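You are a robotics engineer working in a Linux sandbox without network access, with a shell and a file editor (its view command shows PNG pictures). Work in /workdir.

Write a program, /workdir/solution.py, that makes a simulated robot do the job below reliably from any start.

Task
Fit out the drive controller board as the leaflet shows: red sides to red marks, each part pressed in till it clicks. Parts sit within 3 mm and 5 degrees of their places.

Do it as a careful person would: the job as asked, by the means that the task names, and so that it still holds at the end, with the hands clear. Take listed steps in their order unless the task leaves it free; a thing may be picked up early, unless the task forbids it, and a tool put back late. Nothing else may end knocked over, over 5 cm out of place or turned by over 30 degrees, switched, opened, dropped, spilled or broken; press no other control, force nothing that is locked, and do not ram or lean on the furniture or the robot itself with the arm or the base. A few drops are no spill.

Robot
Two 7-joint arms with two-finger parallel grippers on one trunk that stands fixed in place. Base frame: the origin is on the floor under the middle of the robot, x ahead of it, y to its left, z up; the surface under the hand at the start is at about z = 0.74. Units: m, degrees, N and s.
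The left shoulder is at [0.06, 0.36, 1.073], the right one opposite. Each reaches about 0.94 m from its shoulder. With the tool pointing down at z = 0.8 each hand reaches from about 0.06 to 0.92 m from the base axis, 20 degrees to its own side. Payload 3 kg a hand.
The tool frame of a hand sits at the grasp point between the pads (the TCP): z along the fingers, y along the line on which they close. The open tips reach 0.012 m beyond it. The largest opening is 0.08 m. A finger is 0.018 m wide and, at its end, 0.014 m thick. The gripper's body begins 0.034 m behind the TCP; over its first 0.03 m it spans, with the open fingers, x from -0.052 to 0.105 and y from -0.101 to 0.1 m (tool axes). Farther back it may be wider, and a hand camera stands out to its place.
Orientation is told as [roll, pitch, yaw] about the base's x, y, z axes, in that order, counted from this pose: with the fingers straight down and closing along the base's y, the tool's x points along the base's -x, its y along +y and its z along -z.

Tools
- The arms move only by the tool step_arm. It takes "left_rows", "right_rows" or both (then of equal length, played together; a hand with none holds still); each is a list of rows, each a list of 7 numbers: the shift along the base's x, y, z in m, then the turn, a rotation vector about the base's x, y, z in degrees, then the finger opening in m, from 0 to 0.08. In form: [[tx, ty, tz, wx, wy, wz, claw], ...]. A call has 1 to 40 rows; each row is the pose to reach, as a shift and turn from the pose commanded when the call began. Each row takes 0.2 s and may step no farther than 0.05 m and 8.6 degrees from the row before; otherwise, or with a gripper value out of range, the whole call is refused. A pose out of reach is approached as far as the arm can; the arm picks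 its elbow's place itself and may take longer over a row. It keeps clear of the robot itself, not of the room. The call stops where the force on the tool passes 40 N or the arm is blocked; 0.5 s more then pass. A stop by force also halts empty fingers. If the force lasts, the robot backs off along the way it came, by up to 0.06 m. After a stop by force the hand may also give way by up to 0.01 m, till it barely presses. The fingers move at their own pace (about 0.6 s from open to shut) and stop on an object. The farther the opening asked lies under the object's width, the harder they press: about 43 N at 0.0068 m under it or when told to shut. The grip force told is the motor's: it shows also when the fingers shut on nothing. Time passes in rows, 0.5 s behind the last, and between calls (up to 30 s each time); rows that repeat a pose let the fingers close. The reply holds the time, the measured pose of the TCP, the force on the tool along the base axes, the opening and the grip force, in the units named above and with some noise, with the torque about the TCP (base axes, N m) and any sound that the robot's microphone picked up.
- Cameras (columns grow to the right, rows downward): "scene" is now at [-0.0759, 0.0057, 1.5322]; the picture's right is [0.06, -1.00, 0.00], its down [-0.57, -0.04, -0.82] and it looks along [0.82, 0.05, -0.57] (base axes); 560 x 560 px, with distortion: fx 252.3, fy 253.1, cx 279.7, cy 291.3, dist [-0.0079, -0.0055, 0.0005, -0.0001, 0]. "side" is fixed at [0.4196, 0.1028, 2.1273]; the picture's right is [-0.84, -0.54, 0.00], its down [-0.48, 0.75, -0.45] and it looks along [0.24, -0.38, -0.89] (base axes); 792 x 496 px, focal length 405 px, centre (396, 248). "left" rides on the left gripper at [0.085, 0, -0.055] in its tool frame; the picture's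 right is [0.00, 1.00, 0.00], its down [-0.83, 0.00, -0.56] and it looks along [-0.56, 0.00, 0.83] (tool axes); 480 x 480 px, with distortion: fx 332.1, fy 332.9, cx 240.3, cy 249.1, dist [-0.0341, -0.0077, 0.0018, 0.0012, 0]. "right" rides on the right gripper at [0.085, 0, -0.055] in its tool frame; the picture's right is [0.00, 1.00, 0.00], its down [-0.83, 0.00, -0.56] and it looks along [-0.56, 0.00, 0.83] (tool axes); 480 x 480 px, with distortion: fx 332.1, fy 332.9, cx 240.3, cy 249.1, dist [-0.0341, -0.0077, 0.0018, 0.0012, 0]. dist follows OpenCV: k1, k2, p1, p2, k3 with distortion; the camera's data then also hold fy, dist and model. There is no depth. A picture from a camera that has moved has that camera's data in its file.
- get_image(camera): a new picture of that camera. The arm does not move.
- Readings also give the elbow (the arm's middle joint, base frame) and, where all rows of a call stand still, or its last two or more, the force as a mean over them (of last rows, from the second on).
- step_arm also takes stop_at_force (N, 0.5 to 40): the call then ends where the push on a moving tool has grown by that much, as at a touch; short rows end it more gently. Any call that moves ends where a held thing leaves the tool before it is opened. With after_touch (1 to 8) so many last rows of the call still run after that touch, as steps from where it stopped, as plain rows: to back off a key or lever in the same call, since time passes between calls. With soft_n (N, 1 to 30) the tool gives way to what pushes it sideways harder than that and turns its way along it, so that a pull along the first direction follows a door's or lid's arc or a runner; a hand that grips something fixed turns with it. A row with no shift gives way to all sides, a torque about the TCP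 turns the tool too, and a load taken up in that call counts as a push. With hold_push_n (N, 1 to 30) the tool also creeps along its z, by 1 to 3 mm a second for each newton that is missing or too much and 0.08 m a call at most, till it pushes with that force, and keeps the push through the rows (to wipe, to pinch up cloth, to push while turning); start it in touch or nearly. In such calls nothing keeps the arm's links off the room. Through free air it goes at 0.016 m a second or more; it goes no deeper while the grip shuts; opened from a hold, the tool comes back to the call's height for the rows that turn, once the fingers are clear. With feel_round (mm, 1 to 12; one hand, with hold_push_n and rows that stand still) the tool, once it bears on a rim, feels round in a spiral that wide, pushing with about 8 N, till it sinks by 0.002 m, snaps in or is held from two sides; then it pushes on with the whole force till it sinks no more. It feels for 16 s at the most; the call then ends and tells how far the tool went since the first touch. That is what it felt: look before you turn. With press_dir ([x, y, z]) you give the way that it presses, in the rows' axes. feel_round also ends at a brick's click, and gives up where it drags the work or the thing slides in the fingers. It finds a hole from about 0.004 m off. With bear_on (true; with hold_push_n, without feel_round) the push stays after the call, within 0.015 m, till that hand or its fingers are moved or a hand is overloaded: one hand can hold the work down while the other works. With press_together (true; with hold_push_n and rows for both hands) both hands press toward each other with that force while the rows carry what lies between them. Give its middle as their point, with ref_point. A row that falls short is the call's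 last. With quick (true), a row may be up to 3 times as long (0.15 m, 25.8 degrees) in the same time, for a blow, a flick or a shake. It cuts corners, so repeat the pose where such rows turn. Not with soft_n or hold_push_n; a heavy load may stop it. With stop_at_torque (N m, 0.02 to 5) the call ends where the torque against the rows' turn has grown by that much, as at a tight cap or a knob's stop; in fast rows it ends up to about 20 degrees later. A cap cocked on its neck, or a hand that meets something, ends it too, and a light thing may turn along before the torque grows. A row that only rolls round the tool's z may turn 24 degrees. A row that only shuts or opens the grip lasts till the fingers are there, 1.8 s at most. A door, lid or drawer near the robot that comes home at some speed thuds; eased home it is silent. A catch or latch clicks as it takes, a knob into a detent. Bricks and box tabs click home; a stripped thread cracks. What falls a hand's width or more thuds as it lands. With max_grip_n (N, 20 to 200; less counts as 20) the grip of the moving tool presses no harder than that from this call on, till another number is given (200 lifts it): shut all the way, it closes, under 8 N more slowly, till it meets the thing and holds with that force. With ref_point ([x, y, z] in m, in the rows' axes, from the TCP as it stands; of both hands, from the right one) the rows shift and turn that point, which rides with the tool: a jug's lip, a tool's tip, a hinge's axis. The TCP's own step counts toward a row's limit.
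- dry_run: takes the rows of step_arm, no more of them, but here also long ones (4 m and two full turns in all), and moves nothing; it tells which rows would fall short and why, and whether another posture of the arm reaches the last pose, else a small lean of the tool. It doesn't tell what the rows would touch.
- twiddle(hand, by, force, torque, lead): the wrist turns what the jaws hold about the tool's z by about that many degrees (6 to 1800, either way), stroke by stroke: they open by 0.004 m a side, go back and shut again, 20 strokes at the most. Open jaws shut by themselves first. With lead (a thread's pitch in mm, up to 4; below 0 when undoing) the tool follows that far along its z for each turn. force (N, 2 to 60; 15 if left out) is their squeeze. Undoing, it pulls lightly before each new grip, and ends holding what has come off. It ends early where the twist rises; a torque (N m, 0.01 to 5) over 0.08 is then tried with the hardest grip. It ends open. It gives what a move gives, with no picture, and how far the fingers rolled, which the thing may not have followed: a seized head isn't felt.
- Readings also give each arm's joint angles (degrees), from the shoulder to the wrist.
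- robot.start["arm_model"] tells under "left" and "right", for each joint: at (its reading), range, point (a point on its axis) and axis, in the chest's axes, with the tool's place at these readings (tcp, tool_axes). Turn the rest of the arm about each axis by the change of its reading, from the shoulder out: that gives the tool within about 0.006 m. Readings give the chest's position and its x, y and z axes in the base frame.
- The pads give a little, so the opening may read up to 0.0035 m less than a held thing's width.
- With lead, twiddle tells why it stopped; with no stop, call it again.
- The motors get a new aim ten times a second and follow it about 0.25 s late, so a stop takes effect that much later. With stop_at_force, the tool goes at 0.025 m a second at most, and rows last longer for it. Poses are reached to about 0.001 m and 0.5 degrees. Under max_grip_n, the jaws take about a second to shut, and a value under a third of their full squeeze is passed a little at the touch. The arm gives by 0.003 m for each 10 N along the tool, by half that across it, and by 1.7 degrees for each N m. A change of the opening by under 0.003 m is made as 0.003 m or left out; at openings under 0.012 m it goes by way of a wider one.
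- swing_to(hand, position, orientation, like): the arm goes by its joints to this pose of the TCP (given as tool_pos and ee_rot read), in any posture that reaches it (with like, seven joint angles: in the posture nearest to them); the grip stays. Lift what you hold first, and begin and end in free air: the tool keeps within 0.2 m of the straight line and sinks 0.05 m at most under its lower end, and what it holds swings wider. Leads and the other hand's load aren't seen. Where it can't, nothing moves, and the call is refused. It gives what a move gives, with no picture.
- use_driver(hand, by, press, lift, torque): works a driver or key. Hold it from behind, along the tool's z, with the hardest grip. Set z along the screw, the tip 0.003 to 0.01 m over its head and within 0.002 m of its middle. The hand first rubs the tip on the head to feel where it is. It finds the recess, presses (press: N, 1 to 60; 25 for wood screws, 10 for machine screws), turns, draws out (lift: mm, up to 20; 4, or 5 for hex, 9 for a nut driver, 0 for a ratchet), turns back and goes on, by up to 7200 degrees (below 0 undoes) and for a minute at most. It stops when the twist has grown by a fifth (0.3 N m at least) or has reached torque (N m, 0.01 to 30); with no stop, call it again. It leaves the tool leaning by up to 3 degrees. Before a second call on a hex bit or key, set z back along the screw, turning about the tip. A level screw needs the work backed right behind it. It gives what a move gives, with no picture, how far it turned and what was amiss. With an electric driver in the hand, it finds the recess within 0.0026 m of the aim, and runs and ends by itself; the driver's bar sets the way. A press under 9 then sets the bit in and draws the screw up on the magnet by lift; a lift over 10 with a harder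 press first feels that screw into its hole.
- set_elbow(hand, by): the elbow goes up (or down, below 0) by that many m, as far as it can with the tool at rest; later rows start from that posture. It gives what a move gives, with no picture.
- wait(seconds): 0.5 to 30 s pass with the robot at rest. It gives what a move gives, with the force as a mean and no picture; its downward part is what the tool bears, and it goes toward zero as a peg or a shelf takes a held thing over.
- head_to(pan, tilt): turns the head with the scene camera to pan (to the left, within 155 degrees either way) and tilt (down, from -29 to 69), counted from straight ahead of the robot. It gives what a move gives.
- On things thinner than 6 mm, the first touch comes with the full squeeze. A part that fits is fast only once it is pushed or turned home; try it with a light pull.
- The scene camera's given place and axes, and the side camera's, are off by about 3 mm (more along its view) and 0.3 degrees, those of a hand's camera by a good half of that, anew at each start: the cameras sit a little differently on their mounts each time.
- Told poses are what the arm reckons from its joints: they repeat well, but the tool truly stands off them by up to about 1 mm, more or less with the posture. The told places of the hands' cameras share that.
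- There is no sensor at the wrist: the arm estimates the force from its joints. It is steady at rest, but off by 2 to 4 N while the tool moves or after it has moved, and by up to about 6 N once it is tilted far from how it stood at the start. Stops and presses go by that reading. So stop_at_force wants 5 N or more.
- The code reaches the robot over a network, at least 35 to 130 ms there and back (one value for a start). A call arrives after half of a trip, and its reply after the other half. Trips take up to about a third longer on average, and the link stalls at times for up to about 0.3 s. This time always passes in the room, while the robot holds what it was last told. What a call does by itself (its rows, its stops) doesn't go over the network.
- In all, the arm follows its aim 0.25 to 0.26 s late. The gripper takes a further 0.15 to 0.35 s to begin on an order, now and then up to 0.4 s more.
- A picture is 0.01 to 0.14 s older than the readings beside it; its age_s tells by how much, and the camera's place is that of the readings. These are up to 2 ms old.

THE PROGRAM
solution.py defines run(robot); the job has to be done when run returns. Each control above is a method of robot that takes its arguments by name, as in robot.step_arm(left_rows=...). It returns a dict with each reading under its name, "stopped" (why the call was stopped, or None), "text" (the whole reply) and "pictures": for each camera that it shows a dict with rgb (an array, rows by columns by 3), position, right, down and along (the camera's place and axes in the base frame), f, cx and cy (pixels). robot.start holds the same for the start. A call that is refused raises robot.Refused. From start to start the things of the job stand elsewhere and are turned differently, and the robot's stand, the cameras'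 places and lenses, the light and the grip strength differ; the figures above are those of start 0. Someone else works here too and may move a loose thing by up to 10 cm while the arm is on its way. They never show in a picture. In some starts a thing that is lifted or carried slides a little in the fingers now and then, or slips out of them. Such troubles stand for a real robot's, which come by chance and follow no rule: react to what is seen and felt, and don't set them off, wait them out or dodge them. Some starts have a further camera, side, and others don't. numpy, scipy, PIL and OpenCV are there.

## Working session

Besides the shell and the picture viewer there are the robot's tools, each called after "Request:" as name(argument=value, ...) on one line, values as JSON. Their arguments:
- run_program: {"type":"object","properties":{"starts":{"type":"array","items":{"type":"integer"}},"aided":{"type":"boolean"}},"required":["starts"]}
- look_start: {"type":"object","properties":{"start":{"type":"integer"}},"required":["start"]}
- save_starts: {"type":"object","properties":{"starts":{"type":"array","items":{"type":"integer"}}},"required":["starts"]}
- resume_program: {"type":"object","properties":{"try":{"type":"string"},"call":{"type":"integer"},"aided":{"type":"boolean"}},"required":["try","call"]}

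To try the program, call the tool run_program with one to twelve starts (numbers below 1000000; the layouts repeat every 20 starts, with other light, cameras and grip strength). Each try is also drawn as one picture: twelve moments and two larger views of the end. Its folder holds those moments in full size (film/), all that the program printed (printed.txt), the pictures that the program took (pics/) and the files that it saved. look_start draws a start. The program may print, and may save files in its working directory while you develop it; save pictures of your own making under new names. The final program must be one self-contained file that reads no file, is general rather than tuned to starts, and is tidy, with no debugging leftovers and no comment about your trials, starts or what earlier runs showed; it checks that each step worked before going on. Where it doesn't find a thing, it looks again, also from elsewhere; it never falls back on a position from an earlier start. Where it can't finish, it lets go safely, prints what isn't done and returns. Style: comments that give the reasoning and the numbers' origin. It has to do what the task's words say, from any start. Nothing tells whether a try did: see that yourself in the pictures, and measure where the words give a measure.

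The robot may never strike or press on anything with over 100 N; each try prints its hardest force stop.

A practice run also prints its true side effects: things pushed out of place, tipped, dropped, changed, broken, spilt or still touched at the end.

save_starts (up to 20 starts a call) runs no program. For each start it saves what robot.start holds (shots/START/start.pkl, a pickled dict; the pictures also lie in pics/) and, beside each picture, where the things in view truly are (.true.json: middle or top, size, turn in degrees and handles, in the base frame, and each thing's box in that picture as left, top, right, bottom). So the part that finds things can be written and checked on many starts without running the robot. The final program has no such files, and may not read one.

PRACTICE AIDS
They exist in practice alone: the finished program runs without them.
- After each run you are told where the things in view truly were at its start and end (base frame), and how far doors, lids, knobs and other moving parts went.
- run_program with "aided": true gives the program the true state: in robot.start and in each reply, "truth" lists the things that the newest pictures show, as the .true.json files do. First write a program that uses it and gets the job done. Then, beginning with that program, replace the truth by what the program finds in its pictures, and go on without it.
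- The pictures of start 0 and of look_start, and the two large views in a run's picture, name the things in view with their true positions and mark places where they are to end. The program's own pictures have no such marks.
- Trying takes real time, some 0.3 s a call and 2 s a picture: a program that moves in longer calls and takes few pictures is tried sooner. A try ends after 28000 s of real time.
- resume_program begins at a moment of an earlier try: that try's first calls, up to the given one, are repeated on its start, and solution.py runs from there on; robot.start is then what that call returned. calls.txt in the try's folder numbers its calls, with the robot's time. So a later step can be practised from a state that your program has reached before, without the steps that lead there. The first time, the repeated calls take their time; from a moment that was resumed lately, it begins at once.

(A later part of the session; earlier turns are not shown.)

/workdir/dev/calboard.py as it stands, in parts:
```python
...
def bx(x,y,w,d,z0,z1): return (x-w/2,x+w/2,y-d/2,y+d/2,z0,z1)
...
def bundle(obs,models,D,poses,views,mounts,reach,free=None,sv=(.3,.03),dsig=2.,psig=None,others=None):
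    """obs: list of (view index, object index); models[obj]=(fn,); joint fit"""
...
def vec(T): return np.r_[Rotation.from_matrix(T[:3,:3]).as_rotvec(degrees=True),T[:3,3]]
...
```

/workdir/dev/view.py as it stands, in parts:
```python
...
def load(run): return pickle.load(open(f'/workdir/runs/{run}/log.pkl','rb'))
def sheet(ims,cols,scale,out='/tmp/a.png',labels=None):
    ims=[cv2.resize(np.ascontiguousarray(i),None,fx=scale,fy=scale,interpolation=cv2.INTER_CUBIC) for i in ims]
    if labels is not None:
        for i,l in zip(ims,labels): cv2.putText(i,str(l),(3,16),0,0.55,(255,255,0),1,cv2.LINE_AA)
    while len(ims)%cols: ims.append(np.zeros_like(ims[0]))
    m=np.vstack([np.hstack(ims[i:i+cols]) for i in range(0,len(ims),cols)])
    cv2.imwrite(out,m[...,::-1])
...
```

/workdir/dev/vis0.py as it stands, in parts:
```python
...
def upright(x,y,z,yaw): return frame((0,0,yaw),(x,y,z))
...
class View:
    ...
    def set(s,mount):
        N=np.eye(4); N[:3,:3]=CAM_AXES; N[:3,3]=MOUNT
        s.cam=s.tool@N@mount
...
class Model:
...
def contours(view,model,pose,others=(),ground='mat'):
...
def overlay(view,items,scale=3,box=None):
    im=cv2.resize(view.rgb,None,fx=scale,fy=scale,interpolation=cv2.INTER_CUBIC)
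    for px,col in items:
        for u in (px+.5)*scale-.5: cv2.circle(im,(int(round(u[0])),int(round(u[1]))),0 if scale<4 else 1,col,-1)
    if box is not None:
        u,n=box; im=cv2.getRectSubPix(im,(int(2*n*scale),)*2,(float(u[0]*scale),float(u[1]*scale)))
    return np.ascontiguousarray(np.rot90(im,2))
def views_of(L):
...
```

View /tmp/a.png

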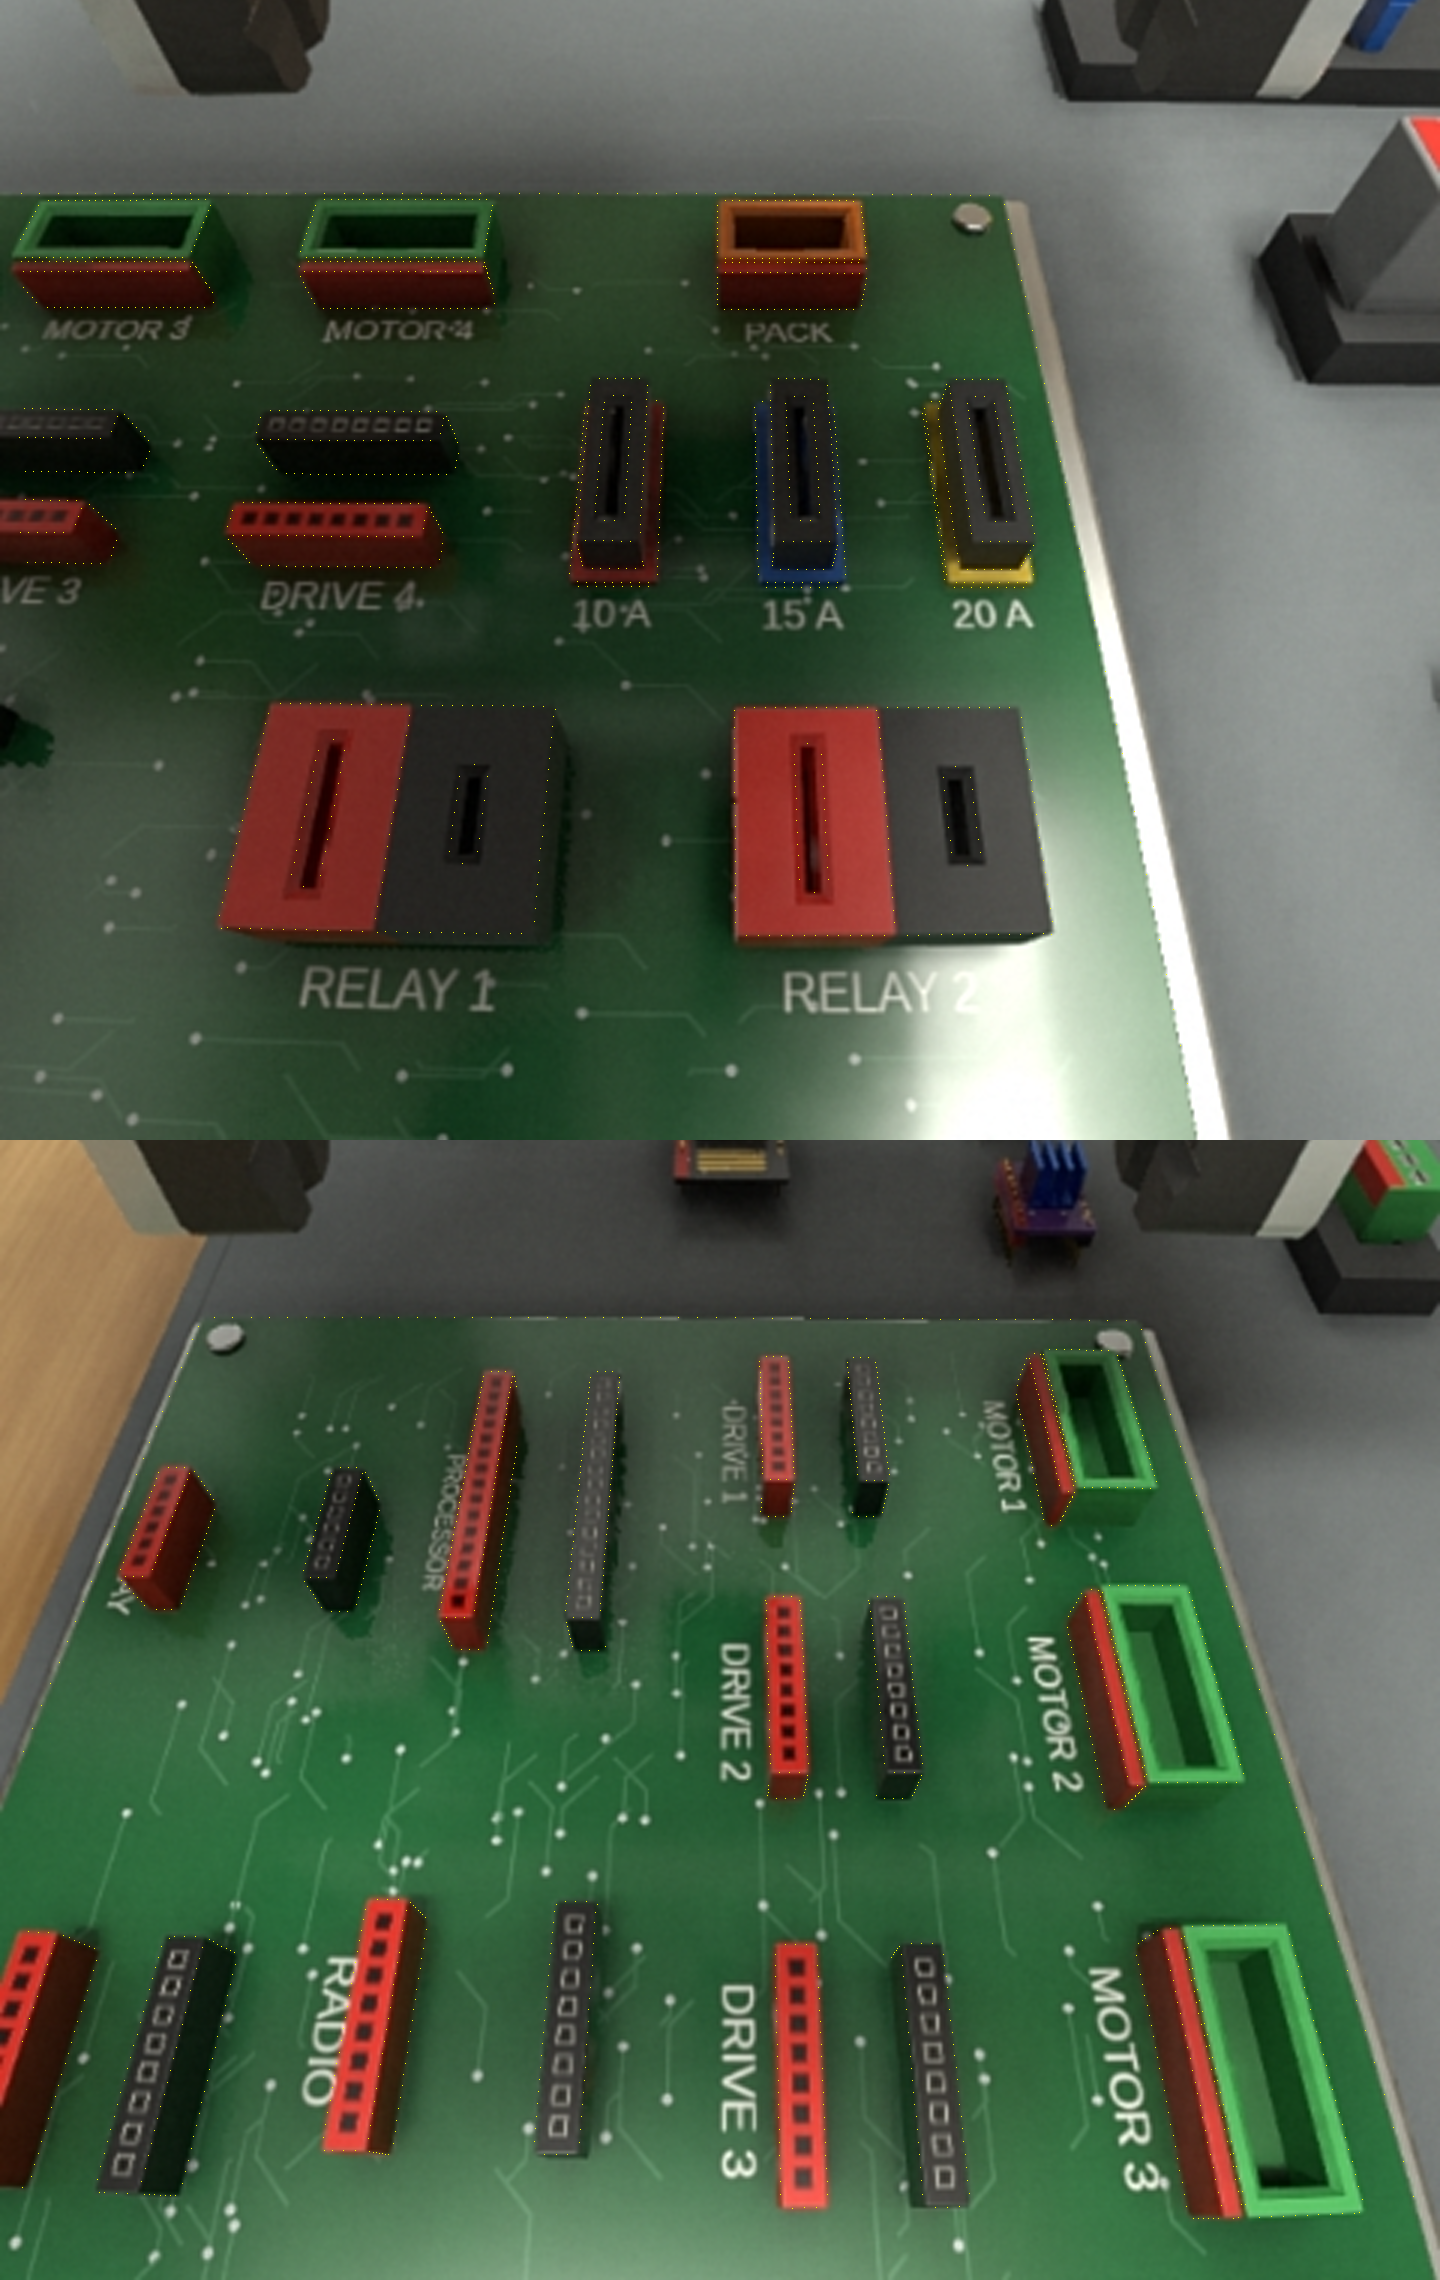

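```bash
cd /workdir; cat > dev/calparts.py <<'EOF'
import sys; sys.path.insert(0,'/workdir/dev')
from calboard import *
import pickle
D=dict(pz=10.1,pt=1.6,st=2.7,sph=2.5,spd=2.5,
 dw=20.3,dd=15.2,hsw=9,hsd=9,hsz=19,
 pw=44,pd=18,ux=-20,uw=8,ud=7.6,uz=14,bx=11.5,bw=4,bd=6,bz=12.5,
 rw=34,rd=22,sx=-3.5,sy=0,sw=17.5,sd=15,sz=13,
 iw=40,id=26,gw=34,gd=19,gy=0.5,gz=12.6,
 yw=22,yd=18,cw=4.5,cz=11.1,cx=0,cy=0,ox=6.5,oy=1.5,ow=3.2,od=5.5,oz=12,
 tw=21,td=11,tz=19.5,tr=3,trh=4,tow=16,tsd=3.4,tsy=.6,
 fw=5,fd=19,fz=19.5,fb=7,
 lw=23,ld=16,lz=34,lb=9,lsx=-8.5,lsw=4,lsd=14,
 kw=19.5,kz=15.6,kc=15)
def module(g,w,d,col,n):
    z=g.pz; r=d/2-1.4
    return [(col,bx(0,0,w,d,z-g.pt,z)),('red',(-w/2,w/2,-d/2,-d/2+g.st,z,z+.02)),('red',bx(0,-r,n*2.54,g.spd,z-g.pt-g.sph,z-g.pt)),('black',bx(0,r,n*2.54,g.spd,z-g.pt-g.sph,z-g.pt))]
G=lambda D:type('g',(),D)
def driver(D): g=G(D); return module(g,g.dw,g.dd,'purple',8)+[('navy',bx(0,0,g.hsw,g.hsd,g.pz,g.hsz))]
def proc(D): g=G(D); return module(g,g.pw,g.pd,'blue',15)+[('steel',bx(g.ux,0,g.uw,g.ud,g.uz-.02,g.uz)),('blue',bx(g.ux,0,g.uw,g.ud,g.pz,g.uz-.02),'mute'),('white',bx(g.bx,0,g.bw,g.bd,g.pz,g.bz))]
def radio(D): g=G(D); return module(g,g.rw,g.rd,'black',8)+[('steel',bx(g.sx,g.sy,g.sw,g.sd,g.sz-.02,g.sz)),('dark',bx(g.sx,g.sy,g.sw,g.sd,g.pz,g.sz-.02),'mute')]
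def disp(D): g=G(D); return module(g,g.iw,g.id,'teal',6)+[('black',bx(0,g.gy,g.gw,g.gd,g.pz,g.gz))]
def gyro(D): g=G(D); return module(g,g.yw,g.yd,'white',8)+[('black',bx(g.cx,g.cy,g.cw,g.cw,g.pz,g.cz)),('orange',bx(g.ox,g.oy,g.ow,g.od,g.pz,g.oz))]
def term(col,key,n):
    def f(D):
        g=G(D); w=D[key]
        return [(col,bx(0,0,w,g.td,7,g.tz)),('red',(-w/2+.3,w/2-.3,-g.td/2-.1,-g.td/2+g.tr,g.tz-g.trh,g.tz+.1))]+[('steel',bx((i-(n-1)/2)*5.08,g.tsy,g.tsd,g.tsd,g.tz,g.tz+.2),'o') for i in range(n)]+[('dark',bx(0,0,40,24,0,7),'mute')]
    return f
def fuse(col):
    def f(D): g=G(D); return [(col,bx(0,0,g.fw,g.fd,g.fb,g.fz)),('dark',bx(0,0,30,28,0,g.fb),'mute')]
    return f
def relay(D): g=G(D); return [('grey',bx(0,0,g.lw,g.ld,g.lb,g.lz)),('red',bx(g.lsx,0,g.lsw,g.lsd,g.lz,g.lz+.02)),('dark',bx(0,0,29,22,0,g.lb),'mute')]
def knob(D): g=G(D); return [('black',bx(0,0,g.kw,g.kw,0,g.kz),'o'),('steel',bx(0,0,g.kc,g.kc,g.kz,g.kz+.25),'o')]
O=[(driver,762,y,751) for y in (230,188,146,104)]+[(proc,702,204.5,751),(radio,702,125,751),(disp,642,165,751),(gyro,687,-235,751),(knob,687,-300,751)]
O+=[(term('green','tw',4),826,y,752) for y in (230,188,146,104)]+[(term('orange','tow',3),826,-340,752)]
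O+=[(fuse(c),824,y,753) for c,y in (('red',-215),('blue',-253),('yellow',-291))]+[(relay,757,y,753) for y in (-235,-295)]
if __name__=='__main__':
    V=views_of(load('004_start16'))
    _,_,mounts,_=pickle.load(open('/workdir/dev/board16.pkl','rb'))
    for v in V: v.tool0=v.tool.copy(); v.dev=np.zeros(6); v.set(mounts[v.hand])
    m0={k:v.copy() for k,v in mounts.items()}
    poses=[upright(x-.4,y-.3,z,-90) for _,x,y,z in O]; models=[o[0] for o in O]
    obs=[(i,o) for i in range(24,56) for o in range(len(O)) if np.linalg.norm(V[i].cam[:3,3]-poses[o][:3,3])<175]
    psig=[[.1,.1,1,3,3,.01] if not 9<=i<14 else [2,.1,1,3,3,.01] for i in range(len(O))]
    for reach,free in [(5,[]),(4,[]),(4,None),(4,None),(3,None),(3,None),(2,None),(2,None),(2,None),(2,None)]:
        print(reach,bundle(obs,models,D,poses,V,mounts,reach,free,psig=psig,dsig=.5),vec(mounts['right']),vec(mounts['left']))
        for k in m0: mounts[k]=m0[k].copy()
        for v in V: v.set(mounts[v.hand])
    print({k:round(float(v),2) for k,v in D.items()})
    for o,p in zip(O,poses): print(o[0].__name__,o[1:],vec(p))
    pickle.dump((D,poses),open('/workdir/dev/parts16.pkl','wb'))
    ims=[]
    for i,o in ((49,2),(50,2),(45,4),(46,4),(46,5),(42,6),(25,7),(26,8),(53,11),(54,11),(37,13),(34,15),(33,16),(30,18),(29,17)):
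        c=contours(V[i],Model(models[o](D)),poses[o]); ims.append(overlay(V[i],[(c['px'],(255,255,0))],3,((c['px'].max(0)+c['px'].min(0))/2,66)))
    sheet(ims,5,1)
EOF
time python3 dev/calparts.py
```

```text
5 (18137, np.float64(0.727)) [-0.01 -0.    0.03  0.57 -0.41  4.93] [-0.14 -0.12 -0.2  -0.28 -0.93  0.05]
4 (18108, np.float64(0.588)) [-0.07 -0.02  0.02  0.62 -0.5   5.08] [-0.14 -0.12 -0.19 -0.27 -0.88  0.08]
4 (18303, np.float64(0.571)) [-0.13 -0.03 -0.03  0.6  -0.7   5.9 ] [-0.17 -0.13 -0.19 -0.26 -1.07  0.23]
4 (19237, np.float64(0.601)) [-0.08 -0.04 -0.04  0.64 -0.63  5.67] [-0.16 -0.13 -0.17 -0.26 -1.09  0.28]
3 (16136, np.float64(0.514)) [-0.06 -0.04 -0.05  0.65 -0.55  5.59] [-0.16 -0.13 -0.17 -0.27 -1.05  0.25]
3 (16528, np.float64(0.496)) [-0.07 -0.04 -0.05  0.65 -0.54  5.56] [-0.16 -0.12 -0.17 -0.27 -1.02  0.23]
2 (11972, np.float64(0.348)) [-0.07 -0.04 -0.04  0.65 -0.5   5.46] [-0.14 -0.11 -0.18 -0.28 -0.92  0.17]
2 (13772, np.float64(0.333)) [-0.08 -0.04 -0.04  0.64 -0.49  5.42] [-0.14 -0.11 -0.19 -0.28 -0.89  0.14]
2 (15038, np.float64(0.318)) [-0.08 -0.04 -0.04  0.63 -0.48  5.39] [-0.14 -0.11 -0.19 -0.28 -0.88  0.13]
2 (15678, np.float64(0.304)) [-0.08 -0.03 -0.04  0.62 -0.48  5.38] [-0.14 -0.11 -0.19 -0.28 -0.88  0.11]
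{'pz': 10.11, 'pt': 1.83, 'st': 2.48, 'sph': 2.44, 'spd': 2.84, 'dw': 20.39, 'dd': 15.18, 'hsw': 8.83, 'hsd': 9.1, 'hsz': 18.84, 'pw': 44.02, 'pd': 17.84, 'ux': -19.25, 'uw': 8.78, 'ud': 7.43, 'uz': 13.6, 'bx': 12.0, 'bw': 4.05, 'bd': 5.93, 'bz': 12.39, 'rw': 33.89, 'rd': 21.78, 'sx': -4.07, 'sy': -0.09, 'sw': 17.87, 'sd': 14.78, 'sz': 13.08, 'iw': 40.08, 'id': 25.81, 'gw': 33.94, 'gd': 18.9, 'gy': -0.13, 'gz': 12.91, 'yw': 22.07, 'yd': 17.92, 'cw': 5.05, 'cz': 11.07, 'cx': -0.01, 'cy': -0.11, 'ox': 7.0, 'oy': 0.92, 'ow': 3.3, 'od': 5.89, 'oz': 12.46, 'tw': 21.03, 'td': 12.46, 'tz': 19.67, 'tr': 3.55, 'trh': 4.67, 'tow': 16.13, 'tsd': 3.56, 'tsy': 0.59, 'fw': 5.44, 'fd': 18.78, 'fz': 19.36, 'fb': 7.92, 'lw': 22.49, 'ld': 15.12, 'lz': 33.79, 'lb': 9.46, 'lsx': -8.45, 'lsw': 4.09, 'lsd': 12.77, 'kw': 18.93, 'kz': 16.04, 'kc': 14.92}
driver (762, 230, 751) [ -0.14   0.12 -90.14 761.87 229.47 751.  ]
driver (762, 188, 751) [ -0.1    0.28 -90.07 761.8  187.5  750.99]
driver (762, 146, 751) [ -0.01   0.17 -90.05 761.74 145.52 750.99]
driver (762, 104, 751) [  0.12   0.1  -89.86 761.71 103.55 751.  ]
proc (702, 204.5, 751) [ -0.32   0.37 -90.07 701.78 204.57 751.  ]
radio (702, 125, 751) [  0.02   0.31 -90.04 701.65 124.53 750.99]
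disp (642, 165, 751) [ -0.33  -0.06 -90.06 641.67 164.67 751.01]
gyro (687, -235, 751) [   0.1     0.13  -89.92  686.69 -235.3   751.01]
knob (687, -300, 751) [   0.17   -0.03  -90.    686.69 -300.41  751.  ]
f (826, 230, 752) [  2.    -1.97 -90.13 826.52 229.44 752.01]
f (826, 188, 752) [  1.47  -1.46 -90.06 826.22 187.41 751.99]
f (826, 146, 752) [  1.33  -1.14 -89.98 826.04 145.39 751.98]
f (826, 104, 752) [  1.92  -1.92 -89.92 826.29 103.34 752.  ]
f (826, -340, 752) [   1.83   -1.7   -90.    826.27 -340.41  751.98]
f (824, -215, 753) [  -0.05   -0.06  -90.08  823.39 -215.14  753.  ]
f (824, -253, 753) [   0.07    0.06  -89.95  823.38 -253.17  753.  ]
f (824, -291, 753) [  -0.19   -0.13  -89.96  823.4  -291.38  753.  ]
relay (757, -235, 753) [   0.25    0.26  -90.04  756.67 -234.99  753.01]
relay (757, -295, 753) [   0.14    0.05  -89.99  756.75 -295.27  752.98]
real	0m5.978s
user	0m10.109s
sys	0m0.252s
```

View /tmp/a.png

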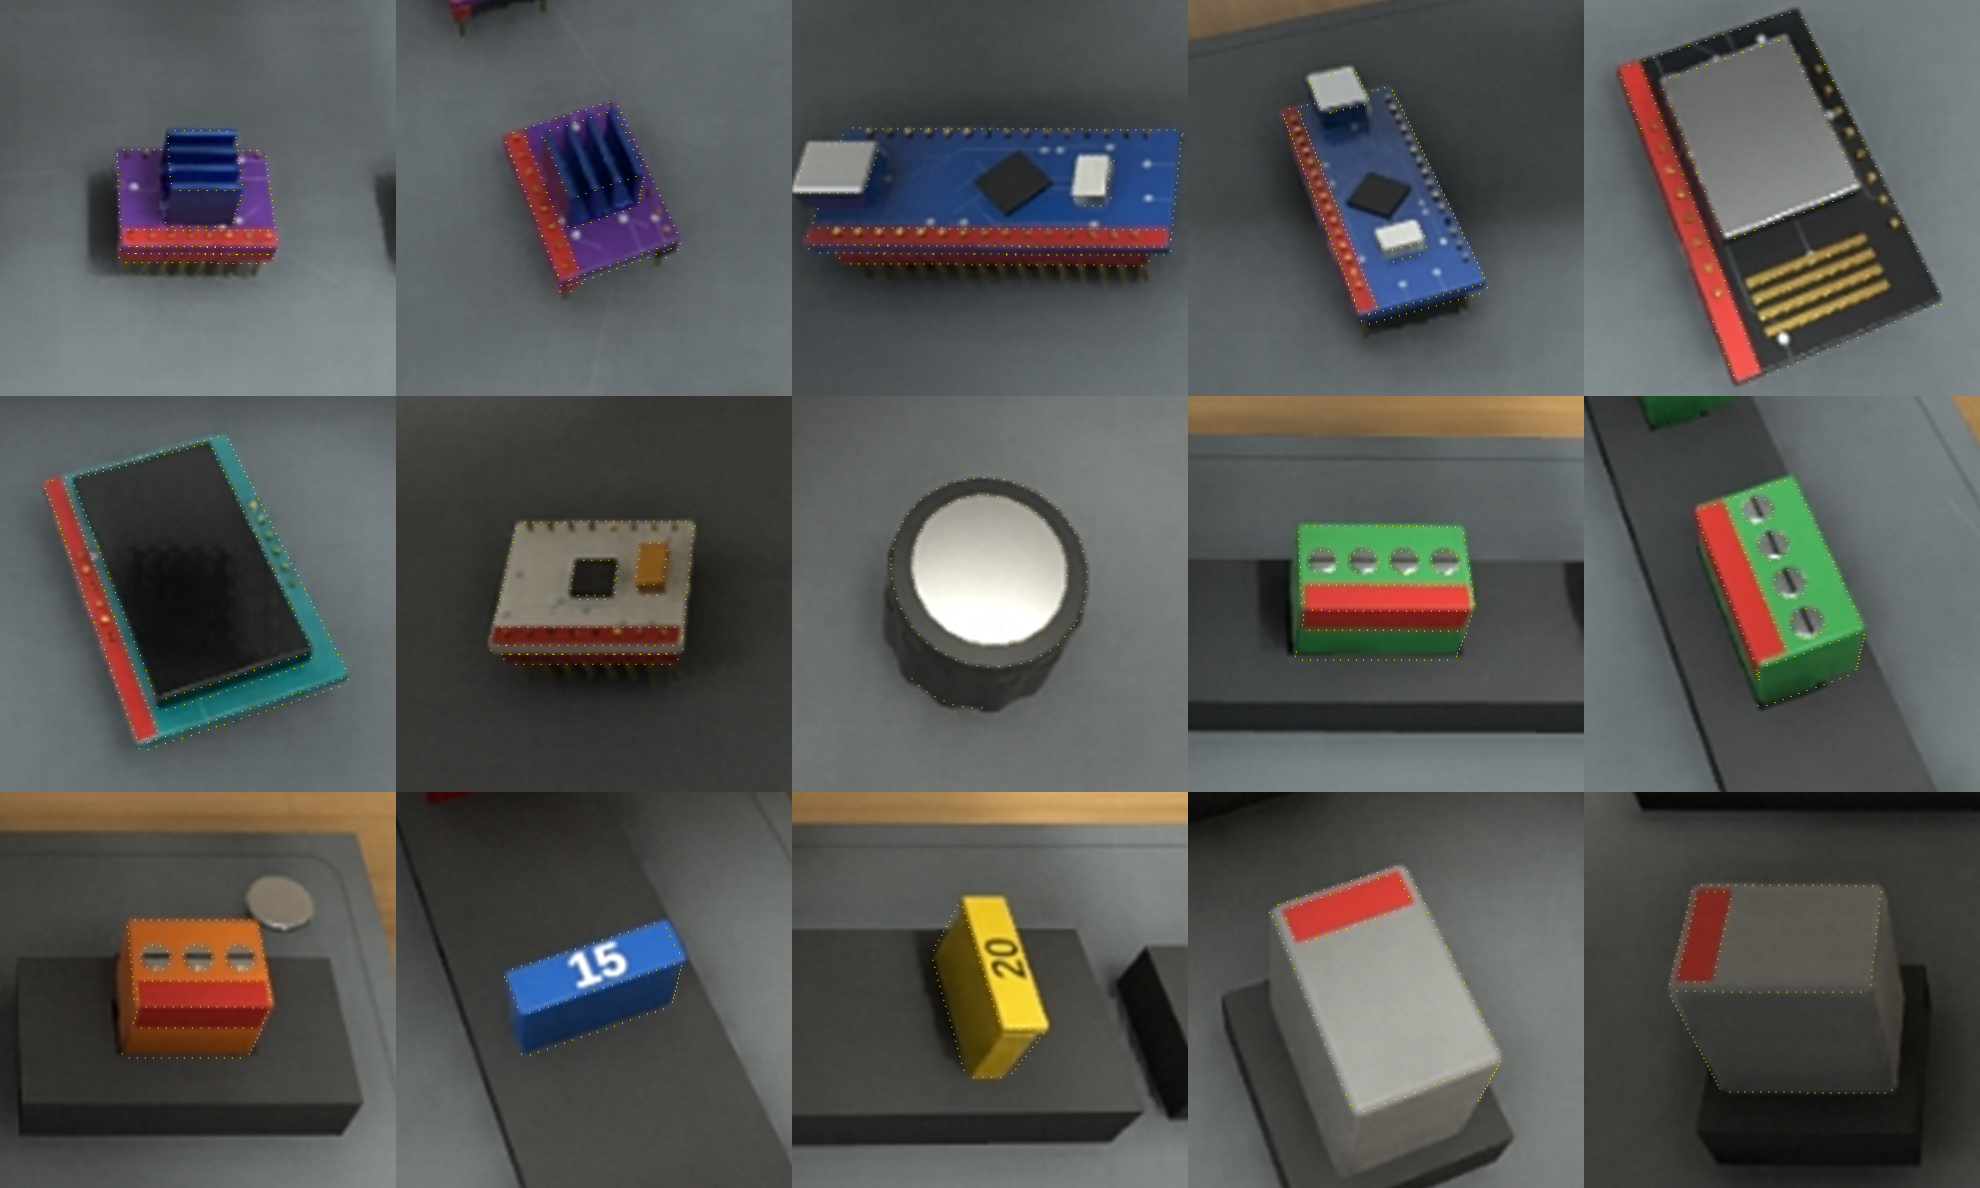

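```bash
cd /workdir; cat > dev/base2.py <<'EOF'
import numpy as np, cv2, json, pickle, time
from scipy.spatial.transform import Rotation as Rot
np.set_printoptions(suppress=True,linewidth=200,precision=2)
R0=np.diag([-1.,1,-1])
def rot(rpy): return Rot.from_euler('xyz',rpy,degrees=True).as_matrix()@R0
STD=('time_s','left_','right_','left joints','right joints','chest','head')
class Bot:
    def __init__(s,robot):
        s.r=robot; s.last=robot.start; s.gap={h:80 for h in ('left','right')}; s.log=[]
        s.cmd={h:s.pose(h) for h in ('left','right')}
    def pose(s,h): return np.array(s.last[h+'_tool_pos'])*1e3,rot(s.last[h+'_ee_rot'])
    def say(s,h,tag=''):
        l=s.last; ex=[x for x in l['text'].split('\n') if not x.startswith(STD)]
        print(tag,'t',l['time_s'],'cmd',s.cmd[h][0],'pos',s.pose(h)[0],l[h+'_ee_rot'],'F',l[h+'_contact_force'],'gap',round(l[h+'_finger_gap']*1e3,1),l[h+'_grip_force'],ex or '')
    def go(s,h,p,rpy=(0,0,0),gap=None,ds=40,da=7,hold=0,**k):
        if gap is not None: s.gap[h]=gap
        p0,r0=s.cmd[h]; d=np.array(p,float)-p0
        w=Rot.from_matrix(rot(rpy)@r0.T).as_rotvec(degrees=True)
        n=int(max(1,np.ceil(np.linalg.norm(d)/ds),np.ceil(np.linalg.norm(w)/da)))
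        rows=[list(d*i/n/1e3)+list(w*i/n)+[s.gap[h]/1e3] for i in list(range(1,n+1))+[n]*hold]
        s.last=s.r.step_arm(**{h+'_rows':rows},**k)
        s.cmd[h]=s.pose(h) if s.last['stopped'] else (np.array(p,float),rot(rpy))
        if s.last['stopped']: print('stopped',s.last['stopped'])
        return s.last
    def fine(s,h,p,rpy=(0,0,0),n=3):
        for i in range(n):
            e=np.array(p)-s.pose(h)[0]; w=Rot.from_matrix(rot(rpy)@s.pose(h)[1].T)
            if np.abs(e).max()<.2 and w.magnitude()<.003: break
            s.go(h,s.cmd[h][0]+e,Rot.from_matrix(w.as_matrix()@s.cmd[h][1]@R0).as_euler('xyz',degrees=True),hold=1); s.say(h,' fine')
    def rel(s,h,d,**k):
        return s.go(h,s.cmd[h][0]+d,Rot.from_matrix(s.cmd[h][1]@R0).as_euler('xyz',degrees=True),**k)
    def pic(s,h,tag=''):
        r=s.r.get_image(camera=h); p=dict(r['pictures'][h]); p['tag']=tag; p['hand']=h; p['truth']=r.get('truth')
        for k in ('tool_pos','ee_rot','finger_gap'): p[k]=s.last[h+'_'+k]
        s.log.append(p); return p
    def save(s,name='log.pkl'): pickle.dump(s.log,open(name,'wb'))
    def truth(s,p,P):
        t=min(p['truth'],key=lambda t:np.linalg.norm(np.array(t['centre'])*1e3-P)+1e3*('board' in t['name']))
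        print('   truth',t['name'],t['centre'],t['yaw'],t['tilt'],t['foot_top_z'])
EOF
cat dev/base2.py > solution.py; cat >> solution.py <<'EOF'
B=np.array([691.72,-55.29,768.])
def sock(x,y): return B+[y,-x,0]
JOBS=[ # hand, name, pos, tip height over the part's foot, width, yaw, socket, socket top
('left','green',(826.2,229.44,752),11,21,0,sock(-90,60),8.5),
('left','driver',(761.87,229.47,751),6.8,20.4,0,sock(-90,22),8.2),
('left','proc',(701.78,204.57,751),6.8,18,90,sock(-78,-16),8.2),
('left','radio',(701.65,124.53,751),4,34,0,sock(-14,-16),8.2),
('left','disp',(641.67,164.67,751),4,40,0,sock(-72,-53),8.2),
('right','fuse',(823.39,-215.14,753),11,5.4,0,sock(62,24),8.7),
('right','relay',(756.67,-234.99,753),18,22.5,0,sock(44,-16),10.9),
('right','knob',(686.69,-300.41,751),4,19,0,sock(50,-53),20)]
def run(robot):
    b=Bot(robot)
    b.go('right',[550,-350,950]); last='left'
    for h,name,P,tip,w,yaw,S,top in JOBS:
        if h!=last: b.go(last,[550,350,950]); last=h
        print('=====',name); P=np.array(P); up=tip+12; r=(0,0,yaw)
        b.go(h,[*P[:2],840],r,gap=w+10,hold=2); b.go(h,P+[0,0,up],r,ds=20,hold=1); b.say(h,'at'); b.fine(h,P+[0,0,up],r)
        b.pic(h,name+' open')
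        b.rel(h,[0,0,0],gap=0,hold=3); b.say(h,'shut'); b.pic(h,name+' shut')
        b.rel(h,[0,0,60],ds=15,hold=1); b.say(h,'lift'); b.pic(h,name+' lifted')
        b.go(h,S+[0,0,up+top+25],r); b.go(h,S+[0,0,up+top+3],r,ds=12,hold=1); b.say(h,'over'); b.fine(h,S+[0,0,up+top+3],r)
        b.truth(b.pic(h,name+' over'),S)
        b.rel(h,[0,0,-2],hold=2); F0=b.last[h+'_contact_force'][2]
        for i in range(24):
            b.rel(h,[0,0,-1],hold=2); b.say(h,'  foot %.1f'%(b.pose(h)[0][2]-up-768-top))
            if b.last['stopped'] or b.last[h+'_contact_force'][2]-F0>33 or 'click' in b.last['text']: break
        b.truth(b.pic(h,name+' in'),S)
        b.go(h,b.pose(h)[0],r,hold=1); b.say(h,'relax')
        b.rel(h,[0,0,0],gap=w+5,hold=4); b.say(h,'open'); b.rel(h,[0,0,45],ds=15); b.truth(b.pic(h,name+' after'),S)
    b.save()
EOF
```

```text
(no output)
```

Request:
run_program(starts=[16], aided=true)

```text
start 16: the program ran to its end; ended at 404 s after 368 calls; force stops 0; side effects: none; picture: runs/005_start16/film.png
truly, at the start (base frame, m): drive controller board middle [0.692, -0.055, 0.769], turned -90.0 degrees; purple driver module middle [0.762, 0.23, 0.761], turned -90.0 degrees; green terminal block middle [0.826, 0.23, 0.762], turned -90.0 degrees; purple driver module middle [0.762, 0.188, 0.761], turned -90.0 degrees; green terminal block middle [0.826, 0.188, 0.762], turned -90.0 degrees; purple driver module middle [0.762, 0.146, 0.761], turned -90.0 degrees; green terminal block middle [0.826, 0.146, 0.762], turned -90.0 degrees; purple driver module middle [0.762, 0.104, 0.761], turned -90.0 degrees; green terminal block middle [0.826, 0.104, 0.762], turned -90.0 degrees; orange terminal block middle [0.826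, -0.34, 0.762], turned -90.0 degrees; red fuse middle [0.824, -0.215, 0.763], turned -90.0 degrees; blue fuse middle [0.824, -0.253, 0.763], turned -90.0 degrees; yellow fuse middle [0.824, -0.291, 0.763], turned -90.0 degrees; blue processor module middle [0.702, 0.205, 0.758], turned -90.0 degrees; black radio module middle [0.702, 0.125, 0.758], turned -90.0 degrees; grey relay middle [0.757, -0.235, 0.77], turned -90.0 degrees
truly, at the end (base frame, m): drive controller board middle [0.695, -0.055, 0.769], turned -90.0 degrees; purple driver module middle [0.717, 0.035, 0.781], turned -90.0 degrees; green terminal block middle [0.757, 0.035, 0.779], turned -90.0 degrees; purple driver module middle [0.764, 0.187, 0.761], turned -90.0 degrees; green terminal block middle [0.828, 0.187, 0.762], turned -90.0 degrees; purple driver module middle [0.764, 0.145, 0.761], turned -90.0 degrees; green terminal block middle [0.828, 0.103, 0.762], turned -90.0 degrees; blue fuse middle [0.826, -0.254, 0.763], turned -90.0 degrees; yellow fuse middle [0.826, -0.292, 0.763], turned -90.0 degrees; blue processor module middle [0.735, 0.164, 0.758], turned -90.0 degrees; black radio module middle [0.679, -0.042, 0.777], turned -90.0 degrees; grey relay middle [0.679, -0.099, 0.787], turned -90.0 degrees; grey relay middle [0.759, -0.296, 0.77], turned -90.0 degrees; teal display module middle [0.642, 0.017, 0.777], turned -90.0 degrees; white gyro module middle [0.689, -0.236, 0.757], turned -90.0 degrees; black speed knob middle [0.642, -0.105, 0.785], turned -90.0 degrees
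F [1.5, -0.2, 1.9] gap 19.1 39.1 
  foot -7.8 t 381.6 cmd [ 638.88 -105.86  796.1 ] pos [ 639.5 -105.4  796.2] [-0.1, 0.3, 0.0] F [1.2, -0.3, 2.0] gap 19.1 39.4 
  foot -9.0 t 382.8 cmd [ 638.88 -105.86  795.1 ] pos [ 639.5 -105.5  795. ] [-0.1, 0.3, 0.0] F [1.9, -0.2, 1.8] gap 19.1 38.9 
  foot -10.0 t 384.0 cmd [ 638.88 -105.86  794.1 ] pos [ 639.5 -105.6  794. ] [-0.1, 0.3, 0.0] F [1.9, -0.2, 1.9] gap 19.1 39.0 
  foot -10.9 t 385.1 cmd [ 638.88 -105.86  793.1 ] pos [ 639.6 -105.3  793.1] [-0.1, 0.3, 0.0] F [1.7, 0.1, 2.2] gap 19.1 38.8 
  foot -11.0 t 386.3 cmd [ 638.88 -105.86  792.1 ] pos [ 639.7 -105.2  793. ] [0.0, 0.2, 0.0] F [1.8, 0.1, 4.4] gap 19.1 39.0 
  foot -11.1 t 387.5 cmd [ 638.88 -105.86  791.1 ] pos [ 639.6 -105.2  792.9] [0.0, 0.1, 0.0] F [3.0, -0.5, 5.8] gap 19.1 38.8 
  foot -11.1 t 388.6 cmd [ 638.88 -105.86  790.1 ] pos [ 640.  -105.   792.9] [0.0, 0.1, 0.0] F [1.4, -0.3, 7.9] gap 19.1 38.9 
  foot -11.2 t 389.8 cmd [ 638.88 -105.86  789.1 ] pos [ 640.1 -105.   792.8] [0.0, 0.1, 0.0] F [1.6, -1.1, 9.7] gap 19.1 39.3 
  foot -11.2 t 391.0 cmd [ 638.88 -105.86  788.1 ] pos [ 640.1 -105.   792.8] [0.0, 0.0, -0.1] F [0.6, -1.7, 11.7] gap 19.1 39.2 
  foot -11.3 t 392.2 cmd [ 638.88 -105.86  787.1 ] pos [ 640.1 -105.   792.7] [0.0, 0.0, -0.1] F [-0.3, -2.0, 13.8] gap 19.1 39.0 
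  foot -11.4 t 393.4 cmd [ 638.88 -105.86  786.1 ] pos [ 640.1 -105.   792.6] [0.0, 0.0, -0.1] F [-1.2, -2.5, 15.7] gap 19.1 38.9 
  foot -12.2 t 394.5 cmd [ 638.88 -105.86  785.1 ] pos [ 639.7 -105.6  791.8] [0.0, 0.0, -0.1] F [-1.7, -2.5, 16.3] gap 19.1 39.1 ['heard: snap']
  foot -12.3 t 395.7 cmd [ 638.88 -105.86  784.1 ] pos [ 639.7 -105.6  791.7] [0.1, 0.0, -0.1] F [-2.7, -3.1, 18.2] gap 19.1 38.8 
  foot -12.3 t 396.9 cmd [ 638.88 -105.86  783.1 ] pos [ 639.7 -105.6  791.7] [0.1, 0.0, -0.1] F [-3.6, -3.5, 20.4] gap 19.1 38.9 
  foot -12.3 t 398.1 cmd [ 638.88 -105.86  782.1 ] pos [ 639.7 -105.6  791.7] [0.1, 0.0, -0.3] F [-3.3, -3.0, 20.4] gap 19.1 38.8 
  foot -12.3 t 399.2 cmd [ 638.88 -105.86  781.1 ] pos [ 639.8 -105.6  791.7] [0.0, 0.0, -0.3] F [-4.6, -3.4, 22.8] gap 19.1 39.5 
   truth black speed knob [0.642, -0.105, 0.785] -90.0 0 [0.777, 0.793]
relax t 400.3 cmd [ 639.8 -105.6  791.7] pos [ 639.8 -105.5  791.7] [0.1, 0.2, -0.2] F [1.7, -0.1, 2.7] gap 19.1 39.1 
open t 402.3 cmd [ 639.8 -105.6  791.7] pos [ 639.7 -105.5  791.7] [0.1, -0.2, -0.2] F [1.6, 0.0, 2.3] gap 24.2 0.0 
   truth black speed knob [0.642, -0.105, 0.785] -90.0 0 [0.777, 0.793]
```

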